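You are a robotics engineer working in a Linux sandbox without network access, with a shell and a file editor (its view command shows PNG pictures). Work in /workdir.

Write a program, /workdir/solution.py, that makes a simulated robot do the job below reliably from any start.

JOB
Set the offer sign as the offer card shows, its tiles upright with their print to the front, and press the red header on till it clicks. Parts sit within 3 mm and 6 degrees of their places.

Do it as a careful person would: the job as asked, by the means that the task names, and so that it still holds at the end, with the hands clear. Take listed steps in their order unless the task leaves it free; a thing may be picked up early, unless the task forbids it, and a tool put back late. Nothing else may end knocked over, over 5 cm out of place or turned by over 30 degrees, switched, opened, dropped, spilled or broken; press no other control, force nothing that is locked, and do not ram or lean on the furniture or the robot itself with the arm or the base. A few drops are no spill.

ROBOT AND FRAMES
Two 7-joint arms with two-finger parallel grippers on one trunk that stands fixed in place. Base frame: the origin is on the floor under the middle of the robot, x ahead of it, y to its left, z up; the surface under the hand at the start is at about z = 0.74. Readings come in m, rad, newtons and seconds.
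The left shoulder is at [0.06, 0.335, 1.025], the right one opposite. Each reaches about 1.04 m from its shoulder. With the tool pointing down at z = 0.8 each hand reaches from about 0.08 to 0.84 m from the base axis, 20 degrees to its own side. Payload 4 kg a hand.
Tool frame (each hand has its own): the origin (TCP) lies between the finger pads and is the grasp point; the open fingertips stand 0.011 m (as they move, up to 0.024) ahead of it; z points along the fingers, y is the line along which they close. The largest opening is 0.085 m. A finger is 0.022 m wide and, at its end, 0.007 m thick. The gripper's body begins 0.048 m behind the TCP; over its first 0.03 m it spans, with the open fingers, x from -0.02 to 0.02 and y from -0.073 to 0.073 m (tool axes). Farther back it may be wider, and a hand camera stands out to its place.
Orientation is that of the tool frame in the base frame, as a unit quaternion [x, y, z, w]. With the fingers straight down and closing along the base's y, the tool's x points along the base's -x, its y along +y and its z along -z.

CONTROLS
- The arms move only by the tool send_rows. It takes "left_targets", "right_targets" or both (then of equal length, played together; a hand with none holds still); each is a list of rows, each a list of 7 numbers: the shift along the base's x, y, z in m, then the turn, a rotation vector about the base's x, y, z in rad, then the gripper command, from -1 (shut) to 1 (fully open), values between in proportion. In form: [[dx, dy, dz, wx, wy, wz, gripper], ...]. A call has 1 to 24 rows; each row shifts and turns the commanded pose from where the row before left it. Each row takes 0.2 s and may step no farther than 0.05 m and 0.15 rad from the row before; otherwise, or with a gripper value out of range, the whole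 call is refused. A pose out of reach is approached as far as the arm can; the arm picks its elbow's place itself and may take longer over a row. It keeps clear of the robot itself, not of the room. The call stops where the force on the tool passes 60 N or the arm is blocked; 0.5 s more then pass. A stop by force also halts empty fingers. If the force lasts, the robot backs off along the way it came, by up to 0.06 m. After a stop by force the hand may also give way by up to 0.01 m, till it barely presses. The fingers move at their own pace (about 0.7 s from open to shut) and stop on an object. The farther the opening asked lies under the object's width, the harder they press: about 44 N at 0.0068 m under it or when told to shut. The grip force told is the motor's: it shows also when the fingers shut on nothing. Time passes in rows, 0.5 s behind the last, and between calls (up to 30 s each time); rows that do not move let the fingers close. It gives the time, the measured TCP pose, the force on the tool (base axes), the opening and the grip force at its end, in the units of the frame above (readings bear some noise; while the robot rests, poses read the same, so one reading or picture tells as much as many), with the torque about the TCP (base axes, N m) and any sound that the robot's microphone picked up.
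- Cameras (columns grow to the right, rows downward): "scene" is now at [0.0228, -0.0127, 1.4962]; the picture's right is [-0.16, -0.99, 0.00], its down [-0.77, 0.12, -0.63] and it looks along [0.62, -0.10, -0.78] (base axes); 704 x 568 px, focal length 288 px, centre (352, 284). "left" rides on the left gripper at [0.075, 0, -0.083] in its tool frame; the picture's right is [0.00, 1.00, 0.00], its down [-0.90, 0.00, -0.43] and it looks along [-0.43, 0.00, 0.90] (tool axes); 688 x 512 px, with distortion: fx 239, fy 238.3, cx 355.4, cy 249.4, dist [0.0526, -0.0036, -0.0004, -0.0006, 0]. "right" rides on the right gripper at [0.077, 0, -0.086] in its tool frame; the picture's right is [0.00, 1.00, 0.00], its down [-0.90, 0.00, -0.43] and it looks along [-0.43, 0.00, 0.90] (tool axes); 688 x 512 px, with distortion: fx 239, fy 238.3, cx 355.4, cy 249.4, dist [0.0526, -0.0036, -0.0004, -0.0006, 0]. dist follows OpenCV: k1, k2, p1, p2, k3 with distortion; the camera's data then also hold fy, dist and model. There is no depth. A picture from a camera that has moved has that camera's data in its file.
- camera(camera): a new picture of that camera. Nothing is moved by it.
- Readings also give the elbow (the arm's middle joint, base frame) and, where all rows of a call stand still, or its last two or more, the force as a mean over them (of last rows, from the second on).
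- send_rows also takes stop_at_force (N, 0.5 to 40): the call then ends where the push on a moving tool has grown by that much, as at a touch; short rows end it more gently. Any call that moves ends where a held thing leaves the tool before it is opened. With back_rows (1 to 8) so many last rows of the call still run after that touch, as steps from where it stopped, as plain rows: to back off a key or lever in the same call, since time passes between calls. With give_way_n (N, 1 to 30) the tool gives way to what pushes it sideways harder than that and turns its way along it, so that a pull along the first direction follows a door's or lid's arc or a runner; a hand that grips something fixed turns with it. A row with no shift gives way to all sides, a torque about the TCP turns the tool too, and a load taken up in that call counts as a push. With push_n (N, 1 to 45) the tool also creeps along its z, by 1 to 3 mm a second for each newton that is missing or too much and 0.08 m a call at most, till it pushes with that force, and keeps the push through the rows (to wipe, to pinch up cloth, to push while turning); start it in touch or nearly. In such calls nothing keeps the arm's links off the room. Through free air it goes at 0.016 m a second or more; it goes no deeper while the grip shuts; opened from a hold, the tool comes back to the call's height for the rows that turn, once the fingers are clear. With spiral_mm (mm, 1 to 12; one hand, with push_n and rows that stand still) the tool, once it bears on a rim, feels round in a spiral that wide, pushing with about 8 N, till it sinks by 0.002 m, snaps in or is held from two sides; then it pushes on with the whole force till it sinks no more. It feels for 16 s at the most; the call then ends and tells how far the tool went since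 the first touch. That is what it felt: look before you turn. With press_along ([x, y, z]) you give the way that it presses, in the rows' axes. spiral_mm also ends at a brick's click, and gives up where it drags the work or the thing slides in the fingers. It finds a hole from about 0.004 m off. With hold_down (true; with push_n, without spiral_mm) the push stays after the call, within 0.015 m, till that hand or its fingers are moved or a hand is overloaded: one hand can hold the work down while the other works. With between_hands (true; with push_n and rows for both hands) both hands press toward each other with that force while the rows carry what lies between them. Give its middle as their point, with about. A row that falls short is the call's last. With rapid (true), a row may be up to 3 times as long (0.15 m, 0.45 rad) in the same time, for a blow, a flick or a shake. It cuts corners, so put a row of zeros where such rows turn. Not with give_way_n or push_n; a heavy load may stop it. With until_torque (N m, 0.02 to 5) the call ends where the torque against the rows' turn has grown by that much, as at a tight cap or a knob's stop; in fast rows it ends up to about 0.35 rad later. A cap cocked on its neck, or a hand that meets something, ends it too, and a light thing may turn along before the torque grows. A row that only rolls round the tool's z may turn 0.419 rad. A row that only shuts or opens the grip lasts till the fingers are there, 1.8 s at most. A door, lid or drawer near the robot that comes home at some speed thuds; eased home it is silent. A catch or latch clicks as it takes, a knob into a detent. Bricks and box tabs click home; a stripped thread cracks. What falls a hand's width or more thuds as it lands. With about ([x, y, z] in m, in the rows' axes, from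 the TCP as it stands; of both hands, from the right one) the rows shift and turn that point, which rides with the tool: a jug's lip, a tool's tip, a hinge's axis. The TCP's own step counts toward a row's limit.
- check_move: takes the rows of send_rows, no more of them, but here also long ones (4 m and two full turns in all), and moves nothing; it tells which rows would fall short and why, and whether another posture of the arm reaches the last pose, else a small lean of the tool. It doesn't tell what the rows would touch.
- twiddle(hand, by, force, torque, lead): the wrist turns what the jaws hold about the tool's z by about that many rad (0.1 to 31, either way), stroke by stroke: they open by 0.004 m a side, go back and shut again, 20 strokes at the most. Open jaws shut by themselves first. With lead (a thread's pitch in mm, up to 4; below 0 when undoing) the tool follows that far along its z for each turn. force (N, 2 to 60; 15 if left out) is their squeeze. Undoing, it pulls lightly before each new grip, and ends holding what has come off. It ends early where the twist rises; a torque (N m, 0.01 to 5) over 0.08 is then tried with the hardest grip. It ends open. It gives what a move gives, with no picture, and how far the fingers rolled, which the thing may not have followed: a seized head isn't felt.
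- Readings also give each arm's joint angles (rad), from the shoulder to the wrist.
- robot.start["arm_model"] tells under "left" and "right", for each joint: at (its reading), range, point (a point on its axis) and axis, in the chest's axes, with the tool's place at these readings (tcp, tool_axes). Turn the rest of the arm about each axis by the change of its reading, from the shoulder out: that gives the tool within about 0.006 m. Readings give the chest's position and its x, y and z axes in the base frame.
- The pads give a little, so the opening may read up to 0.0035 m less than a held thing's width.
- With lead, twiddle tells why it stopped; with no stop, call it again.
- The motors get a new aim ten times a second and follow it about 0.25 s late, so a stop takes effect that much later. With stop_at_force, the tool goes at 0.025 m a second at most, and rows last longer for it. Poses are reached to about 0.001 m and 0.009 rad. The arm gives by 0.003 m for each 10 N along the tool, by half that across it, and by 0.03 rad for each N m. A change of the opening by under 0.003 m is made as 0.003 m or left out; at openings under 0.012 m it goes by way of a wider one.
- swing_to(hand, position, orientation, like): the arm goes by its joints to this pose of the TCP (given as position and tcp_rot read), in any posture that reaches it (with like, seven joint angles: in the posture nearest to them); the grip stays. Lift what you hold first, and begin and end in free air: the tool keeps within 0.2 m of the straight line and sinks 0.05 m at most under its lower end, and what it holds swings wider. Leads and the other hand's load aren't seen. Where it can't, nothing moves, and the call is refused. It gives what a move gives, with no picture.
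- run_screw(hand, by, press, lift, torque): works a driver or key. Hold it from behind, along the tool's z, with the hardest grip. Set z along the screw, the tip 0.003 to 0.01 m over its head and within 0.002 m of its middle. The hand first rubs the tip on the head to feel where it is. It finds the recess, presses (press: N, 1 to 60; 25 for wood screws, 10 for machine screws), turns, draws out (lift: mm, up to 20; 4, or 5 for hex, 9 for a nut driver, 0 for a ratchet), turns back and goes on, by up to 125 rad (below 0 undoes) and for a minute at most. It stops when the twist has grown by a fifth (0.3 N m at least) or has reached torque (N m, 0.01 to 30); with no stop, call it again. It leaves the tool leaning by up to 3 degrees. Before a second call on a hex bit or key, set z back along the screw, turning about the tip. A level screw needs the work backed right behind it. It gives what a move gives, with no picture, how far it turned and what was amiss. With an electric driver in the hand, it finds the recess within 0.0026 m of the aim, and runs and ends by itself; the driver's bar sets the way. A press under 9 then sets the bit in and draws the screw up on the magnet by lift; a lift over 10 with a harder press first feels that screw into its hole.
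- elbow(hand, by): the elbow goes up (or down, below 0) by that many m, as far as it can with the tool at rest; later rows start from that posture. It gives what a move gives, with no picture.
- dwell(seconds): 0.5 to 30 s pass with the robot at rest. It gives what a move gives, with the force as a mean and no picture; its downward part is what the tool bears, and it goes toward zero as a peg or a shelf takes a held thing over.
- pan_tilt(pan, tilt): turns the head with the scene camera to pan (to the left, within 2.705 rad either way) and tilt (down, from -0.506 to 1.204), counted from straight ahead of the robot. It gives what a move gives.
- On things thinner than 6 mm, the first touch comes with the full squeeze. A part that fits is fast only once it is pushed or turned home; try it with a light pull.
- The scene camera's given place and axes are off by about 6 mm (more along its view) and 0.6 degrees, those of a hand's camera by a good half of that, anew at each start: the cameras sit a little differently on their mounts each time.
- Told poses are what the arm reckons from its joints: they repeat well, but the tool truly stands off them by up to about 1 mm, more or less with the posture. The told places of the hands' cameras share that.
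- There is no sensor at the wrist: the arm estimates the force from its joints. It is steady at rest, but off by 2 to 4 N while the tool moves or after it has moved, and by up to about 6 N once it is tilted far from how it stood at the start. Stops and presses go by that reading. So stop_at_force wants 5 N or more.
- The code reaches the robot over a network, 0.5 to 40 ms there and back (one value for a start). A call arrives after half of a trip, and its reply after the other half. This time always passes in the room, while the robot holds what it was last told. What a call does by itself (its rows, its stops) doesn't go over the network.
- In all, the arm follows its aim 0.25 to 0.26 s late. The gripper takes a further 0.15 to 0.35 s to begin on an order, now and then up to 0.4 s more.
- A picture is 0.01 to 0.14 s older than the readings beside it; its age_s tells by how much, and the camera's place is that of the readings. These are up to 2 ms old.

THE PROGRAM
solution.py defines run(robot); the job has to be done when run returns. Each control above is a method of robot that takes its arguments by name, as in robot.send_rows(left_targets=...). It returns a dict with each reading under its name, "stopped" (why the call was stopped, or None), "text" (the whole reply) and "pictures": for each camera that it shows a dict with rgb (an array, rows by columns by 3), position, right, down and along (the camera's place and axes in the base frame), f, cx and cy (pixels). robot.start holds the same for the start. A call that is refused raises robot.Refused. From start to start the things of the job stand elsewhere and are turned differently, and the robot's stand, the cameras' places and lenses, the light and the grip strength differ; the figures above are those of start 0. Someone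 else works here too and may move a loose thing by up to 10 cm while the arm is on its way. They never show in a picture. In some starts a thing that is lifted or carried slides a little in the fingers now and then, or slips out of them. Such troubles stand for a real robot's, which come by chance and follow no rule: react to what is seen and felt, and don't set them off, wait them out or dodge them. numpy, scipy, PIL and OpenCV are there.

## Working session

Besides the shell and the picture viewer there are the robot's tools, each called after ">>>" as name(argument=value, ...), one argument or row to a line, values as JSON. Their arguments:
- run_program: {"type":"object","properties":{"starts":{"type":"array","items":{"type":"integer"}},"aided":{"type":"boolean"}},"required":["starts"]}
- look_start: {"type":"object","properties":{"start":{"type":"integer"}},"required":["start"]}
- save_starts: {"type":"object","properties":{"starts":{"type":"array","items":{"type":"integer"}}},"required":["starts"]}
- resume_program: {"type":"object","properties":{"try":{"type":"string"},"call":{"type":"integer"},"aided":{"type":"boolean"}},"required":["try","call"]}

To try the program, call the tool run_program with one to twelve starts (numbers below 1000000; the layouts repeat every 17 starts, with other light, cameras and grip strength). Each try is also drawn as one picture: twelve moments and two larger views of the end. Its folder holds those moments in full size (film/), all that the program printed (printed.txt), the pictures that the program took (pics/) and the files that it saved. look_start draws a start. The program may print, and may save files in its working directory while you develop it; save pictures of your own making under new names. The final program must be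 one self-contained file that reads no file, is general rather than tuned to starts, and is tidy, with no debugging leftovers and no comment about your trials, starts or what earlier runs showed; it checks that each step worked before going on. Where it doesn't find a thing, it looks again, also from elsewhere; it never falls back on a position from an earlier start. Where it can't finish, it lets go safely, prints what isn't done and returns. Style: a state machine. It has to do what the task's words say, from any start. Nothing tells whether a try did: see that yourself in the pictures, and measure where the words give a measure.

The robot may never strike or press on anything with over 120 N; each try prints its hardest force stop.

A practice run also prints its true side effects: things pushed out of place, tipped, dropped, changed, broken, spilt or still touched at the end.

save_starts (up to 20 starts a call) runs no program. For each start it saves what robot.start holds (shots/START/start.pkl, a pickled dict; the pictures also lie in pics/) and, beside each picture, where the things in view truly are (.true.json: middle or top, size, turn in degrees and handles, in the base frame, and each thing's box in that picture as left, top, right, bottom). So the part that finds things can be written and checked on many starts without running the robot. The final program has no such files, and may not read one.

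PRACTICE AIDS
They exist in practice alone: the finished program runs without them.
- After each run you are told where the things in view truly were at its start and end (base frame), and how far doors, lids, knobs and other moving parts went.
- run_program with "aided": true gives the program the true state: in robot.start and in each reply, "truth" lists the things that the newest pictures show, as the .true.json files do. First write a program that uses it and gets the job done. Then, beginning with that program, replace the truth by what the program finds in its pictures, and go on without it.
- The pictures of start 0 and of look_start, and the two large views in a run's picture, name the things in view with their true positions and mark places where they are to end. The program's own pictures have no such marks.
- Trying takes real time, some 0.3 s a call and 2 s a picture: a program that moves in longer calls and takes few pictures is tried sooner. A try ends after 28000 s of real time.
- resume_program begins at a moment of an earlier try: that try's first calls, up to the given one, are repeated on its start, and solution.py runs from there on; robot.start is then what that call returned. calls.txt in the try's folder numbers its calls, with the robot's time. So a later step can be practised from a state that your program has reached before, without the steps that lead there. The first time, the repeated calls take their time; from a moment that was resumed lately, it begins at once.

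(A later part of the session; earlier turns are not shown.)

```bash
cd /workdir && wc -l src/*.py && cat src/p4.py
```

```text
  342 src/p1.py
  320 src/p2.py
  271 src/p3.py
  740 src/p4.py
 1673 total


# ---------------------------------------------------------------- the job

PLACES = list(itertools.product(range(ROWS), range(COLUMNS)))
TILE_OPENING, LEEWAY = 0.062, 0.014
TILE_TILTS = 22, 26, 30, 33, 46, 52
MATERIALS = {PLAIN_TILE: "any", MARKED_TILE: "any", HEADER: "red"}
NUDGES = [(0, 0), (-1, 0), (1, 0), (0, 1), (0, -1), (-1, -1), (1, 1), (-1, 1), (1, -1)]


class Unfinished(Exception):
    """The job can't go on."""


def tile_grip(tilt):
    """The tool in a tile's axes, holding its side edges near the top."""
    return shift(z=0.017) @ leaning(tilt) @ shift(z=-0.01)


def header_grip(side, tilt, along):
    """The tool in the header's axes, holding its faces and leaning over one end."""
    return shift(0, side * along, 0.011) @ turn("z", -side * math.pi / 2) @ leaning(tilt) @ shift(z=-0.003)


def low_grip(shape, axes, tilt=0):
    """The tool in a thing's axes, coming down the z of other axes, the fingertips just over the thing's underside."""
    grip = axes @ shift(z=0.001 - np.abs(axes[:3, 2]) @ shape.size / 2) @ leaning(tilt)
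    return grip @ shift(FINGER_WIDTH / 2 * np.sign(tilt), 0, -fingertips(grip_width(shape, grip)))


def grip_width(shape, grip):
    return round(np.abs(grip[:3, 1]) @ shape.size, 3)


class Job:
    """The state machine: each state is a method that does one step, checks it and gives the next state."""

    def __init__(self, robot):
        self.robot = robot
        self.arms = {hand: Arm(robot, hand) for hand in HANDS}
        self.arm = None
        self.frame, self.stands, self.header = None, {}, None
        self.card, self.card_place, self.sources = None, None, {}
        self.open_places = list(PLACES)
        self.standing = set()
        self.dropped, self.dropped_shape, self.dropped_read = None, None, False
        self.shape, self.held, self.final_grip, self.pressed = None, None, None, False
        self.visits, self.chance = collections.Counter(), np.random.default_rng(0)

    # ------------------------------------------------------------ getting about and looking

    def park(self, arm):
        pose = shift(0.45, arm.middle + 0.34 * SIDES[arm.hand], 1.08) @ leaning(25)
        if apart(arm.aim, pose)[0] > 0.01:
            arm.travel(pose)

    def use(self, hand):
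        """Gives an arm to work with, once the other one is out of its way."""
        for other in self.arms.values():
            if other.hand != hand:
                self.park(other)
        self.arm = self.arms[hand]
        return self.arm

    def nearest_hand(self, pose):
        return "left" if pose[1, 3] > self.arms["left"].middle / 2 else "right"

    def scene(self):
        for arm in self.arms.values():
            self.park(arm)
        picture = self.robot.camera(camera="scene")["pictures"]["scene"]
        return View(picture, View.told(picture))

    def lookouts(self, hand, middle):
        """Pictures of the table round a point, from one place after another."""
        for back, inward, height in ((0.13, 0, 1.05), (0.2, 0.08, 1.1), (0.07, -0.05, 1.13)):
            x, y = np.clip(middle[0, 3] - back, 0.33, 0.65), middle[1, 3] - inward * SIDES[hand]
            self.use(hand).travel(shift(x, y, height) @ leaning(25))
            yield self.arm.look()

    def search(self, hand, shape, material, middle, spread):
        """The exact pose of a thing that is on the table within a spread of a middle, or None."""
        for view in self.lookouts(hand, middle):
            for guess in sweep(view, shape, material, middle, spread):
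                pose = measure(view, shape, material, guess)
                if pose is not None:
                    return on_table(*pose[:2, 3], heading(pose))
        return None

    def seen_frame(self, view):
        """The frame as one picture shows it, so that what is held can be lined up with it there, and how well it shows."""
        pose, share = fit([view], FRAME, "dark", self.frame, (0.005, 0.005, 0.0015, 0.005, 0.005, 0.01), reaches=(6, 4, 2.5, 1.5))
        return (pose, share) if share > 0.45 else (self.frame, 0.0)

    def note_held(self, shape, pose, grip):
        """Notes how a thing that was at a pose sits in the fingers, which have squared and centred it."""
        self.shape, self.held = shape, placed((inv(self.arm.tool) @ pose)[:3, 3] * (1, 0, 1), inv(grip)[:3, :3])

    def check_held(self, view):
        """Makes sure that the working arm still has its thing, and notes how a picture shows it in the fingers."""
        if not self.arm.holds():
            raise Hindered("the held thing is gone")
        pose = find_held(view, self.shape, MATERIALS[self.shape], self.arm.tool, self.held)
        if pose is not None:
            self.held = inv(self.arm.tool) @ pose

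    def view_front(self):
        arm = self.use(self.arm.hand)
        arm.carry(self.frame @ shift(-0.18, 0.04 * SIDES[arm.hand], CLEAR_HEIGHT - TABLE) @ leaning(33))
        return arm.look()

    # ------------------------------------------------------------ room on the table

    def fixtures(self):
        return [(FRAME, self.frame)] + [(STAND, stand) for stand in self.stands.values()]

    def uprights(self):
        """The corners of the frame without its plate."""
        return apply(self.frame, FRAME.corners[1:].reshape(-1, 3))

    def standing_tiles(self):
        return [self.stands[side] @ STAND_SLOTS[slot] for side, slot in self.standing]

    def room(self, points):
        """How far points stay from the frame, the card, the stands, the tiles in them and a header that waits its turn."""
        things = self.fixtures() + [(CARD, self.card_place)] + [(TILE, tile) for tile in self.standing_tiles()]
        things += [(HEADER, self.header)] * bool(self.open_places and self.header is not None)
        return min(shape.distance(apply(inv(pose), points)) for shape, pose in things)

    def clearance(self, tool, opening):
        """How far the hand at a pose stays from the table and from what is on it."""
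        points = apply(tool @ shift(z=-0.002), hand_points(opening))
        return min(self.room(points), points[:, 2].min() - TABLE)

    def crowding(self, shape, pose):
        """The cost of a place for a thing: it is to have room round it, and be near the front of the frame."""
        return apart(pose, self.frame @ shift(-0.2))[0] - 10 * min(self.room(apply(pose, shape.points)), 0.07)

    def support(self, points):
        """The heights of what is under points: the frame's plate, a stand or the table."""
        heights = np.zeros(len(points))
        for shape, pose in self.fixtures():
            length, width, height = shape.boxes[0, :, 1]
            heights[(np.abs(apply(inv(pose), points)[:, :2]) < (length, width)).all(1)] = height
        return TABLE + heights

    def settled(self, shape, pose):
        """How a thing seen at a pose rests: with its middle as low as what is under it allows, or level on the frame."""
        pose = levelled(pose)
        if pose[2, 3] > TABLE + FRAME_TOP / 2:
            return pose
        flat = righted(pose)
        length, width, height = np.abs(inv(flat) @ pose)[:3, :3] @ shape.size / 2
        spots = grid(np.linspace(-1, 1, 15) * (length - 0.002), np.linspace(-1, 1, 25) * (width - 0.002), [1])
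        along, across, bottom = linprog((0, 0, 1), -spots, -self.support(apply(flat, spots)), bounds=(None, None)).x
        tipped = flat @ shift(z=bottom - flat[2, 3]) @ turn("x", math.atan(across)) @ turn("y", -math.atan(along))
        return shift(*pose[:2, 3] - (tipped @ shift(z=height))[:2, 3]) @ tipped @ shift(z=height) @ inv(flat) @ pose

    # ------------------------------------------------------------ handling things that lie about

    def ranked(self, plans):
        """The workable plans by their cost, which is their first part; repeated hindrances shake the order."""
        shake = 2 * max(0, self.attempt(self.recover))
        return sorted((plan for plan in plans if plan[0] < 12), key=lambda plan: plan[0] + shake * self.chance.random())

    def fits(self, shape, pose, grip):
        tool, width = pose @ grip, grip_width(shape, grip)
        return (self.clearance(tool, width + LEEWAY) > 0.0015 and self.clearance(tool, width) > 0
                and self.clearance(poised(tool), width + LEEWAY) > 0.01)

    def grasp(self, hand, shape, pose, grip):
        """Takes a thing by a grip, measuring its pose again on the way down; tells whether the hand has it."""
        arm, width = self.use(hand), grip_width(shape, grip)
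        arm.opening = width + LEEWAY
        arm.travel(poised(pose @ grip), pose @ grip)
        seen = measure(arm.look(), shape, MATERIALS[shape], pose)
        if seen is None:
            return False
        pose = slid(pose, seen)
        if not arm.move(poised(pose @ grip), pose @ grip, pace=0.01, stop_at_force=10):
            arm.move(poised(arm.aim))
            return False
        seen = measure(arm.look(), shape, MATERIALS[shape], pose)
        if arm.take(width):
            self.note_held(shape, pose if seen is None else slid(pose, seen), grip)
        arm.move(raised(arm.aim, 0.01), poised(arm.aim), pace=0.01)
        return arm.holds()

    def drag_plans(self, shape, pose, spots):
        """The ways to set a fingertip on a thing: (cost, hand, tool, the height of the touch)."""
        for spot, tilt, yaw, spin in itertools.product(spots, (0, 25, 48), range(-180, 180, 15), QUARTERS):
            top = (righted(pose) @ shift(*spot, half_height(pose, shape)))[:3, 3]
            tool = shift(*top) @ turn("z", math.radians(yaw)) @ leaning(tilt) @ turn("z", spin)
            tool = tool @ shift(*np.sign(tool[2, :2].round(3)) * (FINGER_WIDTH / 2, 0.007), -fingertips(0))
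            clearance = self.clearance(raised(tool, 0.015), 0) if tilt or not spin else 0
            for hand in HANDS if clearance > 0.003 else ():
                cost = 1.5 * any(spot) + abs(math.sin(spin)) + 0.01 / clearance
                yield cost + self.arms[hand].effort(lifted(tool), tool), hand, tool, top[2]

    def drag(self, shape, pose, spots):
        """Draws a thing with a fingertip, set on one of some spots of its upper face, to where there is more room.

        Gives the pose that it should have then."""
        plans = self.ranked(self.drag_plans(shape, pose, spots))
        if not plans:
            raise Unfinished("a part lies where the fingers can't get at it")
        _, hand, tool, top = plans[0]
        arm = self.use(hand)
        way = min(self.free_ways(shape, pose, tool), key=lambda way: self.crowding(shape, way @ pose))
        arm.opening = 0
        arm.travel(poised(raised(tool, 0.015)), tool, way @ tool)
        arm.move(raised(tool, 0.02), pace=0.01, stop_at_force=6)
        if not arm.move(raised(tool, self.support(pose[None, :3, 3])[0] + 0.003 - top), pace=0.004, stop_at_force=6):
            arm.move(way @ arm.aim, pace=0.006, push_n=12, press_along=[0, 0, -1])
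        arm.move(raised(arm.tool, 0.01), poised(raised(arm.tool, 0.015)))
        return way @ pose

    def free_ways(self, shape, pose, tool):
        """The level shifts on which neither a thing nor the hand on it comes nearer to anything than it may."""
        least = min(self.room(apply(pose, shape.points)), 0) - 0.002
        yield shift()
        for angle in np.arange(16) * math.pi / 8:
            for length in np.arange(1, 11) * 0.015:
                way = shift(length * math.cos(angle), length * math.sin(angle))
                if (self.room(apply(way @ pose, shape.points)) < least or self.clearance(raised(way @ tool, 0.005), 0) < 0.003
                        or self.arm.effort(lifted(way @ tool), way @ tool) > 12):
                    break
                yield way

    def meeting(self, taker, grip, onward):
        """The pose at which the held thing is easiest to take by a grip, from which the tool goes on to onward poses."""
        giver = self.arm
        grips = {giver.hand: inv(self.held), taker.hand: grip}
        opposed = Rotation.align_vectors([(0, 1, 0)], [grips["right"][:3, 2] - grips["left"][:3, 2]])[0].as_matrix()

        def cost(pose):
            given, taken = pose @ grips[giver.hand], pose @ grip
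            return (giver.effort(given, backed_off(giver.hand, given)) + taker.effort(backed_off(taker.hand, taken), taken, *onward)
                    + 5 * max(0, given[2, 2]) + 5 * max(0, taken[2, 2]))

        return min((shift(x, self.frame[1, 3] + y, 1.04) @ turn("y", roll) @ placed((0, 0, 0), opposed)
                    for x, y, roll in grid((0.45, 0.52), (0, -0.06, -0.12), np.radians(range(0, 360, 15)))), key=cost)

    def hand_over(self, grip, *onward):
        """The other hand takes the held thing by a grip."""
        giver, taker, width = self.arm, self.arms[OTHER[self.arm.hand]], grip_width(self.shape, grip)
        pose = self.meeting(taker, grip, onward)
        given = pose @ inv(self.held)
        giver.travel(shift(y=0.1 * SIDES[giver.hand]) @ given, given)
        taker.opening = width + 0.024
        taker.travel(backed_off(taker.hand, pose @ grip), pose @ grip, *onward)
        giver.go(given)
        try:
            taker.go(pose @ grip @ shift(z=-0.08))
            for backs in ((0.08, 0.04), (0.04, 0)):
                self.check_held(taker.look())
                taker.go(*(giver.tool @ self.held @ grip @ shift(z=-back) for back in backs), pace=0.01, stop_at_force=10)
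            if not taker.take(width):
                raise Hindered("the other hand didn't get hold")
        except Hindered:
            taker.move(taker.aim @ shift(z=-0.08), backed_off(taker.hand, taker.aim))
            raise
        self.held, self.arm = inv(taker.tool) @ giver.tool @ self.held, taker
        giver.release()
        giver.go(given @ shift(z=-0.08), backed_off(giver.hand, given))
        self.park(giver)

    def laying(self, arm):
        """The tool's pose at which the held thing lies lowest on a level at the origin; a tile is to fall on its back."""
        points = np.vstack([apply(self.held, self.shape.points), hand_points(arm.width)])

        def rested(tilt):
            tool = leaning(tilt)
            return shift(*-(tool @ self.held)[:2, 3], -apply(tool, points)[:, 2].min()) @ tool

        def cost(tool):
            thing = tool @ self.held
            return thing[2, 3] - 0.03 * (self.shape is not HEADER and thing[2, 0] < -0.35)

        return min(map(rested, range(-52, 53)), key=cost)

    def put_down(self, arm):
        """Sets what an arm holds down where the table is free."""
        if not arm.holds():
            return

        def cost(tool):
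            return (20 * self.crowding(self.shape, tool @ self.held) + arm.effort(lifted(tool), tool)
                    + 20 * (self.room(apply(tool, hand_points(arm.width + 0.02))) < 0.01))

        laid = self.laying(arm)
        tool = min((self.frame @ shift(x, y) @ turn("z", yaw) @ laid
< truncated lines 300-457 >
            arm.move(raised(above, 0.003), pace=0.01)
        return self.shift_tile

    def check_tile(self):
        place = self.open_places[0]
        view = self.view_front()
        if not shows_tile(view, self.seen_frame(view)[0] @ place_in_frame(*place), self.card[place].colour):
            return self.pick_tile
        self.open_places, self.dropped = self.open_places[1:], None
        return self.pick_tile if self.open_places else self.find_header

    # ------------------------------------------------------------ states: a tile that was dropped

    def stray_tiles(self, view):
        """How tiles would lie where a picture shows patches of their size and colour outside the slots and the frame."""
        known = [self.uprights()] + [apply(tile, TILE.corners[0] * (2.2, 1.25, 1.25)) for tile in self.standing_tiles()]
        if self.header is not None:
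            known.append(apply(self.header, HEADER.corners[0] * (1, 0.4, 1)))
        view = view.without(known)
        return [self.settled(TILE, pose @ turn("y", math.pi / 2))
                for material in (self.card[self.open_places[0]].colour, "tile")
                for pose, length, _ in patches(view, material, TABLE + 0.012, self.frame @ shift(-0.17), (0.27, 0.48))
                if 0.028 < length < 0.08]

    def likely_spots(self):
        """Where the wanted tile may be: where it was left, then wherever pictures of the table show something like it."""
        if self.dropped is not None:
            yield self.dropped
        side = self.sources[self.open_places[0]][0]
        middle, passed = self.frame @ shift(-0.1, 0.12 * SIDES[side]), []
        for view in itertools.chain(self.lookouts(side, middle), self.lookouts(OTHER[side], self.frame)):
            self.header = next(iter(find_bars(view, middle, (0.35, 0.5))), self.header)
            for spot in self.stray_tiles(view):
                if all(apart(spot, other)[0] > 0.03 for other in passed):
                    passed.append(spot)
                    yield spot

    def find_dropped_tile(self):
        return next(filter(None, map(self.inspect, self.likely_spots())), self.find_stand)

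    def close_looks(self, spot):
        """Pictures of a spot from several sides, as a tile's face may glare in some."""
        arm = self.use(self.nearest_hand(spot))
        for back, aside in ((0.1, 0.1), (0.1, -0.1), (0, 0), (0.16, 0), (0, 0.16), (0, -0.16)):
            eye = np.array([min(spot[0, 3] - back, 0.72), spot[1, 3] + aside * SIDES[arm.hand], CLEAR_HEIGHT + 0.08])
            tool = arm.vantage(eye, spot[:3, 3] + grid((-0.05, 0.05), (-0.05, 0.05), [0]))
            if tool is not None:
                arm.travel(tool)
                yield arm.look()

    def inspect(self, spot):
        """The state that deals with the wanted tile if that may be what rests at a spot, else None."""
        wanted, views, spots = self.card[self.open_places[0]], [], []
        for count, view in enumerate(self.close_looks(spot), 1):
            near = min(self.stray_tiles(view), key=lambda near: apart(near, spot)[0], default=None)
            if near is not None and apart(near, spot)[0] < 0.04:
                behind = view.pose[0, 3] < self.frame[0, 3] < near[0, 3]
                views.append(view.without([self.uprights()] * int(behind)))
                spots.append(near)
            if len(views) == 4 or count - len(views) == 4:
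                break
        if len(views) < 2:
            return None
        shape, tile, share = measure_loose_tile(views, spots, self.settled)
        if (np.median([colour_share(view, tile, wanted.colour) for view in views]) < 0.72
                or apply(tile, TILE.points)[:, 2].min() < TABLE - 0.01
                or any(apart(tile, other)[0] < 0.022 for other in self.standing_tiles())):
            return None
        likeness = [read_tile(view, tile).likeness(wanted) for view in views if shape is MARKED_TILE and facing(view, tile) > 0.6]
        if share > 0.6 and likeness and max(likeness) < 0.87 - 0.02 * self.attempt(self.find_dropped_tile):
            return None
        self.dropped, self.dropped_shape, self.dropped_read = tile, shape, bool(likeness)
        return self.pick_dropped_tile if share > 0.6 else self.drag_tile

    def tile_plans(self, tile):
        """The ways to take up a tile that rests at a pose: (cost, hand, grip, the state that follows)."""
        above, face = raised(self.mouth(self.frame, self.open_places[0][1]), 0.04), turn("y", -math.pi / 2)
        for hand, arm in self.arms.items():
            if self.dropped_read:
                grip = low_grip(TILE, face @ shift(0.014))
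                cost = arm.effort(lifted(tile @ grip), tile @ grip) + arm.effort(withdrawn(above @ grip), above @ grip)
                yield cost, hand, grip, self.carry_tile
            for back, angle in itertools.product((0, math.pi), QUARTERS):
                axes = turn("z", back) @ turn("x", angle)
                grips = [(1 + abs(tilt) / 50, axes @ tile_grip(tilt)) for tilt in (0, 25, -25, 45)]
                grips += [(abs(tilt) / 20 + 800 * lift + 50 * abs(along), low_grip(TILE, axes @ face @ shift(along, 0, lift), tilt))
                          for tilt in (0, 20, -20, 38, -38, 60, -60)
                          for lift, along in ((0, 0), (0, -0.01), (0, 0.01), (0.0015, 0), (0.003, 0))]
                for awkward, grip in grips:
                    if (tile @ grip)[2, 2] < -0.45:
                        cost = awkward + arm.effort(lifted(tile @ grip), tile @ grip)
                        if back and not awkward:
                            yield cost, hand, grip, self.turn_tile
                        else:
                            yield cost + 3 + (grip[0, 2] < -0.5), hand, grip, self.shift_tile

    def pick_dropped_tile(self):
        tile = self.dropped
        for _, hand, grip, onward in self.ranked(self.tile_plans(tile)):
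            if self.fits(TILE, tile, grip):
                if self.grasp(hand, self.dropped_shape, tile, grip):
                    self.dropped = None
                    return onward
                return self.drag_tile if self.attempt(self.pick_dropped_tile) % 2 else self.find_dropped_tile
        return self.drag_tile

    def drag_tile(self):
        self.dropped = self.drag(TILE, self.dropped, 0.014 * np.array(NUDGES[:5]))
        return self.find_dropped_tile

    def shift_tile(self):
        self.put_down(self.arm)
        return self.find_dropped_tile

    def turn_tile(self):
        """The other hand takes a tile that lay on its face from the front, by the other two edges."""
        across = turn("x", math.pi / 2 * (abs(self.held[1, 1]) > 0.5))
        self.hand_over(across @ shift(TILE_SIZE[0] / 2 + 0.006) @ leaning(90) @ shift(z=-fingertips(TILE_SIZE[1])))
        return self.shift_tile

    # ------------------------------------------------------------ states: the header

    def seat(self, frame):
        """The header's pose when it is home on the frame."""
        return levelled(frame @ shift(-0.0003, 0, FRAME_TOP + HEADER_SIZE[2] / 2 - HEADER_SKIRT))

    def find_header(self):
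        middle = self.frame @ shift(-0.15)
        middle = next(iter(find_bars(self.scene(), middle, (0.35, 0.6))), middle)
        bars = []
        for view in self.lookouts(self.nearest_hand(middle), middle):
            for bar in find_bars(view, middle, (0.35, 0.5)):
                header = measure_header(view, bar, self.settled)
                self.header = None if header is None else self.read_header(header)
                if self.header is not None:
                    return self.pick_header
                bars.append(bar if header is None else header)
        if len(bars) > 1 and apart(bars[-1], bars[-2])[0] < 0.03:
            self.header = bars[-1]
            return self.drag_header
        self.robot.pan_tilt(pan=0, tilt=0.85 + 0.1 * (self.attempt(self.find_header) % 3))
        return self.find_header

    def read_header(self, header):
        """The header's pose with its top told from its open side, by looks from either side; or None."""
        arm, flat = self.arm, righted(header)
        for eye in sorted(apply(flat, grid((-0.15, 0.15), (0, 0.08), [0.2])), key=lambda eye: eye[0]):
            tool = arm.vantage(eye, apply(flat, grid([0], (-0.12, 0.12), [0])))
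            if tool is not None and self.clearance(tool, arm.opening) > 0.02 and tool[2, 3] > TABLE + 0.08:
                arm.travel(tool)
                view = arm.look()
                pose = measure(view, HEADER, "red", header)
                pose = None if pose is None else orient_header(view, pose)
                if pose is not None:
                    return pose
        return None

    def header_plans(self):
        """The ways to get the header onto the frame: (cost, its pose, hand, grip, the other hand's grip or None)."""
        above, found = raised(self.seat(self.frame), 0.02), self.settled(HEADER, self.header)
        for hand, tilt in itertools.product(HANDS, (20, 30, 40, 50)):
            arm, other, side = self.arms[hand], self.arms[OTHER[hand]], SIDES[hand]
            for header in (found, found @ turn("z", math.pi)):
                if header[2, 2] > 0.9:
                    for along in (0, 0.025, -0.025):
                        grip = header_grip(side, tilt, along)
                        cost = arm.effort(*np.array([header, raised(header, 0.22)]) @ grip) + arm.effort(above @ grip)
                        yield cost + tilt / 50 + 10 * abs(along), header, hand, grip, None
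                elif tilt > 20:
                    final = header_grip(side, tilt, 0.03)
                    grip = low_grip(HEADER, inv(header) @ righted(header) @ shift(y=-0.025 * side) @ turn("z", -side * math.pi / 2))
                    cost = other.effort(*np.array([header, raised(header, 0.22)]) @ grip) + arm.effort(above @ final)
                    yield cost + tilt / 50, header, OTHER[hand], grip, final

    def pick_header(self):
        for _, header, hand, grip, self.final_grip in self.ranked(self.header_plans()):
            if self.fits(HEADER, header, grip):
                if not self.grasp(hand, HEADER, header, grip):
                    return self.find_header
                return self.set_header if self.final_grip is None else self.turn_header
        return self.drag_header

    def drag_header(self):
        self.drag(HEADER, self.header, grid([0], (0, 0.05, -0.05)))
        return self.find_header

    def turn_header(self):
        above = raised(self.seat(self.frame), 0.02)
        self.hand_over(self.final_grip, above @ self.final_grip)
        self.arm.travel(self.hover() @ inv(self.held), above @ inv(self.held))
        return self.set_header

    def hover(self):
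        """Where the header is held for a look at it and the frame together."""
        return self.seat(self.frame) @ shift(-0.1, 0, HEADER_SKIRT + 0.02)

    def set_header(self):
        arm = self.arm
        arm.carry(self.hover() @ inv(self.held), self.seat(self.frame) @ inv(self.held))
        view = arm.look()
        self.check_held(view)
        seat = self.seat(self.seen_frame(view)[0])
        arm.go(self.hover() @ inv(self.held))
        arm.clicked = self.pressed = False
        for nudge in NUDGES[:1] + NUDGES:
            arm.go(raised(seat, HEADER_SKIRT + 0.02) @ inv(self.held), pace=0.02)
            self.check_held(arm.look())
            seated = seat @ shift(*0.0015 * np.array(nudge)) @ inv(self.held)
            arm.go(raised(seated, HEADER_SKIRT + 0.02), raised(seated, HEADER_SKIRT + 0.004), pace=0.01)
            arm.move(raised(seated, -0.004), pace=0.003, stop_at_force=10)
            if not arm.holds() or arm.tool[2, 3] - seated[2, 3] < HEADER_SKIRT - 0.005:
                arm.release()
                arm.go(raised(arm.aim, 0.05))
                return self.check_header
        raise Unfinished("the header doesn't go onto the frame")

    def check_header(self):
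        view = self.view_front()
        seat = self.seat(self.seen_frame(view)[0])
        start = hunt([view], HEADER, "red", raised(seat, 0.004), (0.008, 0.03, 0.006, 0.04, 0, 0.05))
        header, share = fit([view], HEADER, "red", start, (0.003, 0.005, 0.003, 0.03, 0.02, 0.03))
        if share < 0.5:
            return self.find_header
        ends = grid([0], (-0.1, 0.1), [0])
        misses = apply(inv(seat) @ header, ends) - ends
        if np.abs(misses[:, :2]).max() > 0.005 or misses[:, 2].max() > 0.003:
            self.header, self.pressed = header, False
            return self.pick_header
        return None if self.pressed else self.press_header

    def press_header(self):
        arm = self.arm
        touch = self.seat(self.frame) @ shift(0.009, 0, HEADER_SIZE[2] / 2 + 0.006) @ leaning(33) @ shift(z=-fingertips(0))
        arm.opening = 0
        arm.travel(raised(touch, 0.02))
        arm.move(raised(touch, -0.006), pace=0.004, stop_at_force=8)
        for _ in range(16):
            if arm.clicked or np.linalg.norm(arm["force"]) > 51 or touch[2, 3] - arm.tool[2, 3] > 0.008:
                break
            arm.push(0.003)
        self.pressed = arm.clicked or (np.linalg.norm(arm["force"]) > 48 and self.attempt(self.press_header) > 0)
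        arm.move(raised(touch, 0.03), pace=0.01)
        arm.grip(FULL_GAP)
        return self.check_header

    # ------------------------------------------------------------ the machine

    def attempt(self, state):
        """How often the job has been in a state before, since the last tile went in."""
        return self.visits[state.__name__, len(self.open_places)] - 1

    def step(self, state):
        self.visits[state.__name__, len(self.open_places)] += 1
        if self.attempt(state) > 7:
            raise Unfinished(f"the step '{state.__name__}' keeps failing")
        try:
            return state()
        except Hindered:
            return self.recover

    def recover(self):
        """Frees the hands and takes the job up again where it stands."""
        self.free_hands()
        if not self.sources:
            return self.survey
        return self.check_tile if self.open_places else self.check_header

    def free_hands(self):
        for arm in sorted(self.arms.values(), key=Arm.holds):
            self.put_down(arm)
            self.park(arm)

    def run(self, state=None):
        state = state or self.calibrate
        try:
            while state:
                state = self.step(state)
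            print("The sign is set and the header is on.")
        except (Unfinished, self.robot.Refused) as trouble:
            missing = f"{len(self.open_places)} of the tiles and the header" if self.open_places else "the header"
            print(f"Not done: {missing} couldn't be set ({trouble}).")
        for _ in range(3):
            with contextlib.suppress(Hindered, self.robot.Refused):
                self.free_hands()
                break


def run(robot):
    Job(robot).run()
```

```bash
cd /workdir && cat src/p3.py
```

```text
# ---------------------------------------------------------------- the arms

FULL_GAP, FINGER_WIDTH = 0.085, 0.022
CLEAR_HEIGHT = TABLE + 0.25
UPRIGHT = turn("x", math.pi)
SHOULDERS = {"left": np.array([0.06, 0.33, 1.025]), "right": np.array([0.06, -0.33, 1.025])}
JOINT_SIGNS = {"left": np.array([-1, 1, 1, 1, 1, 1, 1]), "right": np.array([1, 1, -1, 1, -1, 1, -1])}
JOINT_LIMITS = np.array([3.05, 2.2, 3.05, 2.53, 3.05, 2.04, 3.05])
UPPER_ARM, FOREARM, WRIST_TO_TOOL = 0.4208, 0.3144, 0.3095

# The edges of one open finger and half the palm that the hand's camera sees against the room, in tool axes.
FINGER_EDGES = np.array([
    [(12.2, -72.1, -49.2), (12.3, -73.2, -40.2)], [(7.5, -67.8, -33.8), (7.1, -63.1, -31.7)],
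    [(7.5, -55.3, -22.3), (7.6, -55.2, -10.5)], [(11.0, -50.3, 7.3), (11.0, -43.9, 8.1)],
    [(9.6, -42.53, 11.15), (-3.4, -42.53, 11.6)], [(-10.95, -42.52, 4.4), (-10.8, -42.44, -28.0)],
    [(9.5, -15.4, -50.0), (9.7, -15.4, -48.5)], [(9.95, -15.2, -47.87), (10.05, -9.0, -47.92)],
    [(9.9, -8.0, -47.8), (9.8, -1.9, -49.4)]]) / 1000
GRIPPER_EDGES = np.vstack([FINGER_EDGES, FINGER_EDGES[:, ::-1] * (1, -1, 1)])


def leaning(tilt):
    """The tool pointing down and by so many degrees ahead, its camera on the far side."""
    return turn("y", -math.radians(tilt)) @ UPRIGHT


def lifted(tool):
    return raised(tool, max(0, CLEAR_HEIGHT - tool[2, 3]))


def withdrawn(tool):
    return shift(min(0, 0.56 - tool[0, 3]), 0, max(0, CLEAR_HEIGHT + 0.06 - tool[2, 3])) @ tool


def poised(tool):
    return raised(tool @ shift(z=-0.035), 0.03)


def backed_off(hand, tool):
    return shift(y=0.08 * SIDES[hand]) @ tool @ shift(z=-0.08)


def fingertips(gap):
    """How far the fingertips stand ahead of the tool's origin at an opening."""
    return 0.024 - 0.013 * (gap / FULL_GAP) ** 3


def gripper_bulk(gap):
    """The corners, in tool axes, of the palm, the fingers and their links at an opening."""
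    half, tips = gap / 2, fingertips(gap)
    parts = [grid((-0.03, 0.012), (-0.04, 0.04), (-0.09, -0.047))]
    for side in (-1, 1):
        joints = [(half, tips - 0.047), (half + 0.01, tips - 0.034), (half + 0.034, tips - 0.042), (0.078, -0.085), (0.002, -0.075)]
        parts.append(np.array([(x, side * y, z) for x in (-0.012, 0.017) for y, z in joints]))
        parts.append(grid((-0.012, 0.012), (side * (half - 0.001), side * (half + 0.014)), (tips - 0.046, tips + 0.002)))
    return parts


@functools.lru_cache
def hand_points(gap):
    """Points, in tool axes, that fill the gripper, its camera and the wrist."""
    parts = gripper_bulk(gap) + [grid((-0.062, 0.1), (-0.025, 0.025), (-0.125, -0.062)),
                                 grid((-0.045, 0.045), (-0.045, 0.045), (-0.2, -0.09))]
    return np.array([one + share * (other - one) for part in parts for one, other in itertools.combinations(part, 2)
                     for share in np.linspace(0, 1, 6)])


def posture(hand, tools, now, middle, loaded):
    """Joint angles at the first of some tool poses from which the arm passes the others at ease, and their cost.

    The elbow is to stay up, the left arm off the wall at its side, and the hand not far beyond the middle of the work.
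    The joints are to stay near where they are now, and a loaded wrist bent to the same side."""
    tools = np.reshape(tools, (-1, 4, 4))
    ways = grid(np.radians(np.arange(-48, 49, 8)), (1, -1))
    tools, (swivel, sign) = np.repeat(tools, len(ways), 0), np.tile(ways, (len(tools), 1)).T
    wrist = tools[:, :3, 3] - WRIST_TO_TOOL * tools[:, :3, 2] - SHOULDERS[hand]
    span = np.linalg.norm(wrist, axis=1)
    if span.min() < 0.26 or span.max() > 0.725:
        return None, math.inf
    side = unit(np.cross((0, 0, 1), wrist))
    outward = np.cross(unit(wrist), side).T * np.cos(swivel) + side.T * np.sin(swivel)
    along = (UPPER_ARM ** 2 - FOREARM ** 2 + span ** 2) / (2 * span)
    elbow = (along * unit(wrist).T + np.sqrt(UPPER_ARM ** 2 - along ** 2) * outward).T
    axes, angles = Rotation.identity(), []
    for link in (elbow, wrist - elbow):
        x, y, z = axes.inv().apply(unit(link)).T
        angles += [np.arctan2(y, x), np.arccos(np.clip(z, -1, 1))]
        axes = axes * Rotation.from_euler("ZY", np.column_stack(angles[-2:]))
    rest = (axes.inv().as_matrix() @ (tools @ turn("z", math.pi))[:, :3, :3]).transpose(1, 2, 0)
    angles += [np.arctan2(sign * rest[1, 2], sign * rest[0, 2]), sign * np.arccos(np.clip(rest[2, 2], -1, 1)),
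               np.arctan2(sign * rest[2, 1], -sign * rest[2, 0])]
    joints = JOINT_SIGNS[hand] * np.column_stack(angles)
    costs = (swivel ** 2 + 4 * np.maximum(0, 0.4 - np.abs(joints[:, 5])) + 0.03 * (joints[:, 4] ** 2 + joints[:, 6] ** 2)
             + 10 * np.maximum(0, np.abs(joints) - JOINT_LIMITS + 0.25).sum(1) + 40 * np.maximum(0, span - 0.68)
             + (30 * np.maximum(0, elbow[:, 1] - 0.01) if hand == "left" else 5 * np.maximum(0, -elbow[:, 1] - 0.1)))
    for y in (tools[:, 1, 3] - middle, wrist[:, 1] + SHOULDERS[hand][1] - middle):
        costs += 15 * np.maximum(0, -SIDES[hand] * y - 0.14) + 60 * np.maximum(0, y - 0.44)
    joints = joints.reshape(-1, len(ways), 7)
    jumps = np.abs(np.diff(joints, axis=0)).max(2, initial=0)
    costs = costs.reshape(-1, len(ways)).sum(0) + (0.1 * jumps + 10 * (jumps > math.pi)).sum(0)
    costs += 0.15 * np.abs(joints[0] - now).max(1) + 2 * loaded * (joints[0, :, 5] * now[5] < 0)
    return joints[0, costs.argmin()], costs.min()


def tool_at(hand, joints):
    """The tool's pose at joint angles."""
    angles, pose = JOINT_SIGNS[hand] * joints, shift(*SHOULDERS[hand])
    for (roll, bend), length in zip(angles[:6].reshape(3, 2), (UPPER_ARM, FOREARM, WRIST_TO_TOOL)):
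        pose = pose @ turn("z", roll) @ turn("y", bend) @ shift(z=length)
    return pose @ turn("z", angles[6] + math.pi)


class Hindered(Exception):
    """An arm didn't get where it was sent, or lost what it held on the way."""


class Arm:
    """One arm with its gripper and camera."""

    def __init__(self, robot, hand):
        self.robot, self.hand, self.reply = robot, hand, robot.start
        self.aim, self.opening, self.width, self.clicked, self.middle = self.tool, FULL_GAP, None, False, 0.0
        self.mount = inv(self.tool) @ View.told(robot.start["pictures"][hand])

    def __getitem__(self, reading):
        return np.array(self.reply[f"{self.hand}_{reading}"])

    @property
    def tool(self):
        return placed(self["position"], Rotation.from_quat(self["tcp_rot"]).as_matrix())

    def posture(self, *tools):
        return posture(self.hand, tools, self["joint angles"], self.middle, self.holds())

    def effort(self, *tools):
        return self.posture(*tools)[1]

    def note(self, reply):
        self.reply = reply
        self.clicked |= any(sound in str(reply.get("heard", "")) for sound in ("click", "snap"))

    def calibrate(self, picture):
        """Finds how the camera truly sits from the open gripper's outline in a picture; tells whether it did."""
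        view = View(picture, View.told(picture))
        view.pose = np.eye(4)
        outline = Outline(apply(inv(self.mount), GRIPPER_EDGES))
        seen = hunt([view], outline, "black", np.eye(4), (0.008, 0.008, 0.014, 0.004, 0.004, 0.01), (8, 5, 3, 2))
        seen, share = fit([view], outline, "black", np.eye(4), (0.0025, 0.0025, 0.005, 0.004, 0.004, 0.004), seen, (5, 3, 2, 1.5))
        if share > 0.55:
            self.mount = self.mount @ inv(seen)
        return share > 0.55

    def look(self):
        picture = self.robot.camera(camera=self.hand)["pictures"][self.hand]
        return View(picture, self.tool @ self.mount).without(apply(self.tool, part) for part in gripper_bulk(self["finger_gap"]))

    def move(self, *goals, pace=0.04, rest=0, opening=None, **options):
        """Goes straight through poses, by so much a row; tells whether nothing stopped it."""
        self.opening = self.opening if opening is None else opening
        grip, rows = 2 * self.opening / FULL_GAP - 1, []
        for goal in goals:
            way = np.r_[goal[:3, 3] - self.aim[:3, 3], Rotation.from_matrix(goal[:3, :3] @ self.aim[:3, :3].T).as_rotvec()]
            count = max(1, math.ceil(np.linalg.norm(way[:3]) / pace), math.ceil(np.linalg.norm(way[3:]) / 0.11))
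            rows += [(way / count).tolist() + [grip]] * count
            self.aim = goal
        rows += [[0.0] * 6 + [grip]] * rest
        for first in range(0, len(rows), 24):
            self.note(self.robot.send_rows(**{f"{self.hand}_targets": rows[first:first + 24]}, **options))
            if self.reply["stopped"]:
                break
        if self.reply["stopped"] or apart(self.aim, self.tool)[0] > 0.006:
            self.aim = self.tool
            return False
        return True

    def go(self, *goals, **options):
        """A move through free air, which nothing should stop."""
        if not self.move(*goals, **options):
            raise Hindered(self.reply["stopped"] or "a pose is out of reach")

    def push(self, depth):
        """Aims lower by a depth, even if the tool can't follow."""
        row = [0, 0, -depth, 0, 0, 0, 2 * self.opening / FULL_GAP - 1]
        self.note(self.robot.send_rows(**{f"{self.hand}_targets": [row]}))
        self.aim = self.tool if self.reply["stopped"] else raised(self.aim, -depth)

    def grip(self, opening):
        self.move(opening=opening, rest=1)

    def take(self, width):
        """Shuts the fingers on a thing of a width and tells whether they have it; if not, they open again."""
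        self.width = width
        self.grip(0)
        if not self.holds():
            self.release()
        return self.holds()

    def holds(self):
        return self.width is not None and abs(self["finger_gap"] - self.width) < 0.004

    def release(self, room=0.02):
        self.grip(self.width + room)
        self.width = None

    def drawn_in(self, tool):
        """A pose drawn toward the shoulder, on the level, as far as it lies out of reach."""
        x, y, z = (tool @ shift(z=-WRIST_TO_TOOL))[:3, 3] - SHOULDERS[self.hand]
        excess = max(0, 1 - math.sqrt(max(0.01, 0.722 ** 2 - z ** 2)) / math.hypot(x, y))
        return shift(-excess * x, -excess * y) @ tool

    def halfway(self, tool, joints):
        """A pose and joint angles halfway to others, in the straight line's direction from the shoulder and not under it."""
        middle, between = (self.aim + tool) / 2, (self["joint angles"] + joints) / 2
        wanted, found = (complex(*(pose[:3, 3] - SHOULDERS[self.hand])[:2]) for pose in (middle, tool_at(self.hand, between)))
        between[0] += JOINT_SIGNS[self.hand][0] * np.angle(wanted / found)
        pose = tool_at(self.hand, between)
        return raised(pose, max(0, middle[2, 3] - pose[2, 3])), between

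    def swing(self, tool, joints, splits=2):
        """Goes by the joints to a pose, in halves where the robot finds no way at one go."""
        try:
            self.note(self.robot.swing_to(hand=self.hand, position=tool[:3, 3].tolist(), like=joints.tolist(),
                                          orientation=Rotation.from_matrix(tool[:3, :3]).as_quat().tolist()))
        except self.robot.Refused:
            if not splits:
                raise Hindered("the arm finds no way") from None
            self.swing(*self.halfway(tool, joints), splits - 1)
            self.swing(tool, joints, splits - 1)
            return
        self.aim = self.tool if self.reply["stopped"] else tool
        if self.reply["stopped"]:
            raise Hindered(self.reply["stopped"])

    def travel(self, goal, *onward):
        """Goes up, across and down to a pose, in a posture that suits the onward poses.

        As a wide swing of the joints strays from the straight line, it is made high up and near the robot."""
        up, over = self.drawn_in(lifted(self.aim)), self.drawn_in(lifted(goal))
        here, there = up, over
        joints = self.posture(there, goal, *onward)[0]
        if joints is None or np.abs(joints - self["joint angles"]).max() > 1.5:
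            here, there = self.drawn_in(withdrawn(up)), self.drawn_in(withdrawn(over))
            joints = self.posture(there, goal, *onward)[0]
        if joints is None:
            raise Hindered("a pose is out of reach")
        if apart(self.aim, here)[0] > 0.005:
            self.go(up, here)
        self.swing(there, joints)
        self.go(over, goal)

    def carry(self, goal, *onward):
        """Goes up, across and down to a pose, in straight lines unless the tool has to turn far."""
        if apart(self.aim, goal)[1] > 0.75:
            self.travel(goal, *onward)
        else:
            self.go(lifted(self.aim), lifted(goal), goal)

    def vantage(self, eye, points):
        """The handiest tool pose that has the camera at an eye point and points in view, clear of the fingers."""
        ahead, best = points.mean(0) - eye, (math.inf, None)
        for tilt, spin in itertools.product(range(0, 61, 10), range(0, 360, 45)):
            tool = turn("z", math.atan2(ahead[1], ahead[0])) @ leaning(tilt) @ turn("z", math.radians(spin))
            tool[:3, 3] = eye - (tool @ self.mount)[:3, 3]
            seen = apply(inv(tool @ self.mount), points)
            right, down = (seen[:, :2] / np.maximum(seen[:, 2:], 1e-3)).T
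            hidden = max(0, np.abs(right).max() - 1.2, down.max() - 0.08, -down.min() - 0.9)
            if hidden < 0.3:
                cost = 20 * hidden + self.effort(lifted(tool), tool)
                best = min(best, (cost, tool), key=lambda choice: choice[0])
        return best[1]
```

```bash
cd /workdir && sed -n 296,460p src/p4.py
```

```text
        arm.move(raised(tool, -0.005), pace=0.004, stop_at_force=7)
        arm.release()
        self.dropped = None if self.shape is HEADER else tool @ self.held
        arm.move(poised(raised(arm.aim, 0.01)))

    # ------------------------------------------------------------ states: finding and reading

    def calibrate(self):
        for hand, arm in self.arms.items():
            self.park(arm)
            if not arm.calibrate(self.robot.start["pictures"][hand]):
                arm.calibrate(arm.look().picture)
        return self.survey

    def survey(self):
        view, ahead = self.scene(), on_table(0.7, 0)
        frames = sweep(view, FRAME, "dark", ahead, (0.22, 0.33, 0.4))
        stands = sweep(view, STAND, "wood", ahead, (0.3, 0.6, 0.78), 2)
        middle, spread = (frames[0], (0.045, 0.045, 0.13)) if frames else (ahead, (0.22, 0.33, 0.4))
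        self.frame = self.search(self.nearest_hand(middle), FRAME, "dark", middle, spread)
        if self.frame is None:
            self.robot.pan_tilt(pan=0, tilt=0.85)
            return self.survey
        for hand, side in SIDES.items():
            self.arms[hand].middle = self.frame[1, 3]
            beside = [stand for stand in stands if side * (stand[1, 3] - self.frame[1, 3]) > 0]
            self.stands[hand] = beside[0] if beside else self.frame @ shift(-0.05, 0.3 * side)
        return self.read_offer

    def read_offer(self):
        eyes = [("left", 0.08, 1.07), ("left", 0.13, 1.04), ("left", 0.05, 1.1)]
        for hand, back, height in eyes[self.attempt(self.read_offer) % 3:] + [("right", 0.08, 1.07)]:
            arm, x, y = self.use(hand), self.frame[0, 3], self.frame[1, 3] + 0.3 * SIDES[hand]
            middle = np.array([x + 0.22, y, TABLE + 0.13])
            tool = arm.vantage(np.array([x - back, y, height]), middle + grid([0], (-0.18, 0.18), (-0.13, 0.1)))
            if tool is not None:
                arm.travel(tool)
                self.card, self.card_place = read_card(arm.look(), middle), shift(*middle)
                if self.card:
                    return self.read_tiles
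        return self.read_offer

    def read_tiles(self):
        attempt, prints, self.standing = self.attempt(self.read_tiles), {}, set()
        for hand in HANDS:
            stand = self.locate_stand(hand)
            eye = (stand @ shift(-0.21, 0, 0.2) @ shift(*0.03 * np.array(NUDGES[attempt])))[:3, 3]
            tool = self.arm.vantage(eye, apply(stand, grid((-0.1, 0.1), (-0.1, 0.1), (0, 0.05))))
            if tool is None:
                return self.read_tiles
            self.arm.travel(tool)
            shown, filled = read_stand(self.arm.look(), stand)
            prints.update(zip(itertools.product([hand], range(len(shown))), shown))
            self.standing.update(itertools.product([hand], filled.tolist()))
        likeness = np.array([[shown.likeness(self.card[place]) for shown in prints.values()] for place in self.open_places])
        places, tiles = linear_sum_assignment(-likeness)
        if likeness[places, tiles].min() < 0.89 - 0.015 * attempt:
            return self.read_offer
        self.sources = {self.open_places[place]: list(prints)[tile] for place, tile in zip(places, tiles)}
        self.standing.update(self.sources.values())
        return self.pick_tile

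    def locate_stand(self, hand):
        stand = self.search(hand, STAND, "wood", self.stands[hand], (0.135, 0.135, 0.65))
        if stand is None:
            raise Unfinished(f"the {hand} tile stand isn't to be found")
        self.stands[hand] = stand
        return stand

    # ------------------------------------------------------------ states: the tiles

    def mouth(self, frame, column):
        """The middle of a column's opening at the top of the frame."""
        return levelled(frame @ shift(*place_in_frame(0, column)[:2, 3], FRAME_TOP))

    def pick_tile(self):
        place = self.open_places[0]
        side, slot = self.sources[place]
        tile, above = self.stands[side] @ STAND_SLOTS[slot], raised(self.mouth(self.frame, place[1]), 0.04)
        arm = self.use(side)
        grip = tile_grip(min(TILE_TILTS, key=lambda tilt: (tilt > 40) + arm.effort(above @ tile_grip(tilt))
                             + arm.effort(*np.array([raised(tile, 0.2), tile]) @ tile_grip(tilt))))
        arm.opening = TILE_OPENING
        arm.travel(raised(tile @ grip, 0.05), tile @ grip)
        view = arm.look()
        stand = measure(view, STAND, "wood", self.stands[side])
        if stand is None:
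            return self.find_stand
        self.stands[side] = on_table(*stand[:2, 3], heading(stand))
        tile = self.stands[side] @ STAND_SLOTS[slot]
        found, share = find_standing_tile(view, tile)
        self.standing.discard((side, slot))
        if share < 0.8 and not shows_tile(view, tile, self.card[place].colour):
            return self.find_dropped_tile
        if self.take_standing(found, grip):
            return self.carry_tile
        return self.find_dropped_tile if self.attempt(self.pick_tile) % 2 else self.find_stand

    def take_standing(self, tile, grip):
        """Draws a tile out of its slot, measuring its pose again before the fingers shut; tells whether the hand has it."""
        arm = self.arm
        if tile is None or not arm.move(raised(levelled(tile) @ grip, 0.035), levelled(tile) @ grip, pace=0.01, stop_at_force=10):
            return False
        tile = find_standing_tile(arm.look(), levelled(tile))[0]
        if tile is None or not arm.take(TILE_SIZE[1]):
            return False
        self.note_held(MARKED_TILE, tile, grip)
        arm.move(raised(arm.aim, 0.025), pace=0.008)
        return True

    def find_stand(self):
        self.locate_stand(self.sources[self.open_places[0]][0])
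        return self.pick_tile

    def carry_tile(self):
        """Brings the tile to its column by way of the frame's front."""
        arm = self.arm
        if not arm.holds():
            return self.pick_tile
        above = raised(self.mouth(self.frame, self.open_places[0][1]), TILE_SIZE[2] / 2 + 0.016) @ inv(self.held)
        before = shift(-0.1) @ above
        if arm.aim[0, 3] > before[0, 3]:
            arm.go(lifted(arm.aim), shift(before[0, 3] - arm.aim[0, 3]) @ lifted(arm.aim))
        arm.carry(before, above)
        arm.go(above, pace=0.025)
        return self.insert_tile

    def line_up(self, nudge, doubted, frames):
        """Holds the tile just over its column as pictures show the two; gives the tool's pose there."""
        arm = self.arm
        for _ in range(3):
            view = arm.look()
            frames.append(self.seen_frame(view))
            tile = find_held_tile(view, arm.tool @ self.held, doubted)
            if tile is not None:
                self.held = inv(arm.tool) @ tile
            mouth = self.mouth(max(frames, key=lambda seen: seen[1])[0], self.open_places[0][1])
            above = mouth @ shift(*0.0013 * np.array(nudge), TILE_SIZE[2] / 2 + 0.007) @ inv(self.held)
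            distance, angle = apart(arm.tool, above)
            arm.move(above, pace=0.01)
            if distance < 0.004 and angle < 0.06 or not arm.holds():
                break
        return above

    def insert_tile(self):
        """Lowers the tile into its column and lets it drop; one that won't go in is put down and taken afresh."""
        arm, frames = self.arm, []
        for count, nudge in enumerate(NUDGES[:1] + NUDGES[:3 + 2 * self.attempt(self.insert_tile)]):
            above = self.line_up(nudge, count > 0, frames)
            if arm.holds():
                arm.move(raised(above, -0.026), pace=0.005, stop_at_force=8)
            if not arm.holds():
                return self.check_tile
            if above[2, 3] - arm.tool[2, 3] > 0.019:
                arm.release(0.012)
                return self.check_tile
            arm.move(raised(above, 0.003), pace=0.01)
        return self.shift_tile

    def check_tile(self):
        place = self.open_places[0]
        view = self.view_front()
        if not shows_tile(view, self.seen_frame(view)[0] @ place_in_frame(*place), self.card[place].colour):
            return self.pick_tile
        self.open_places, self.dropped = self.open_places[1:], None
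```

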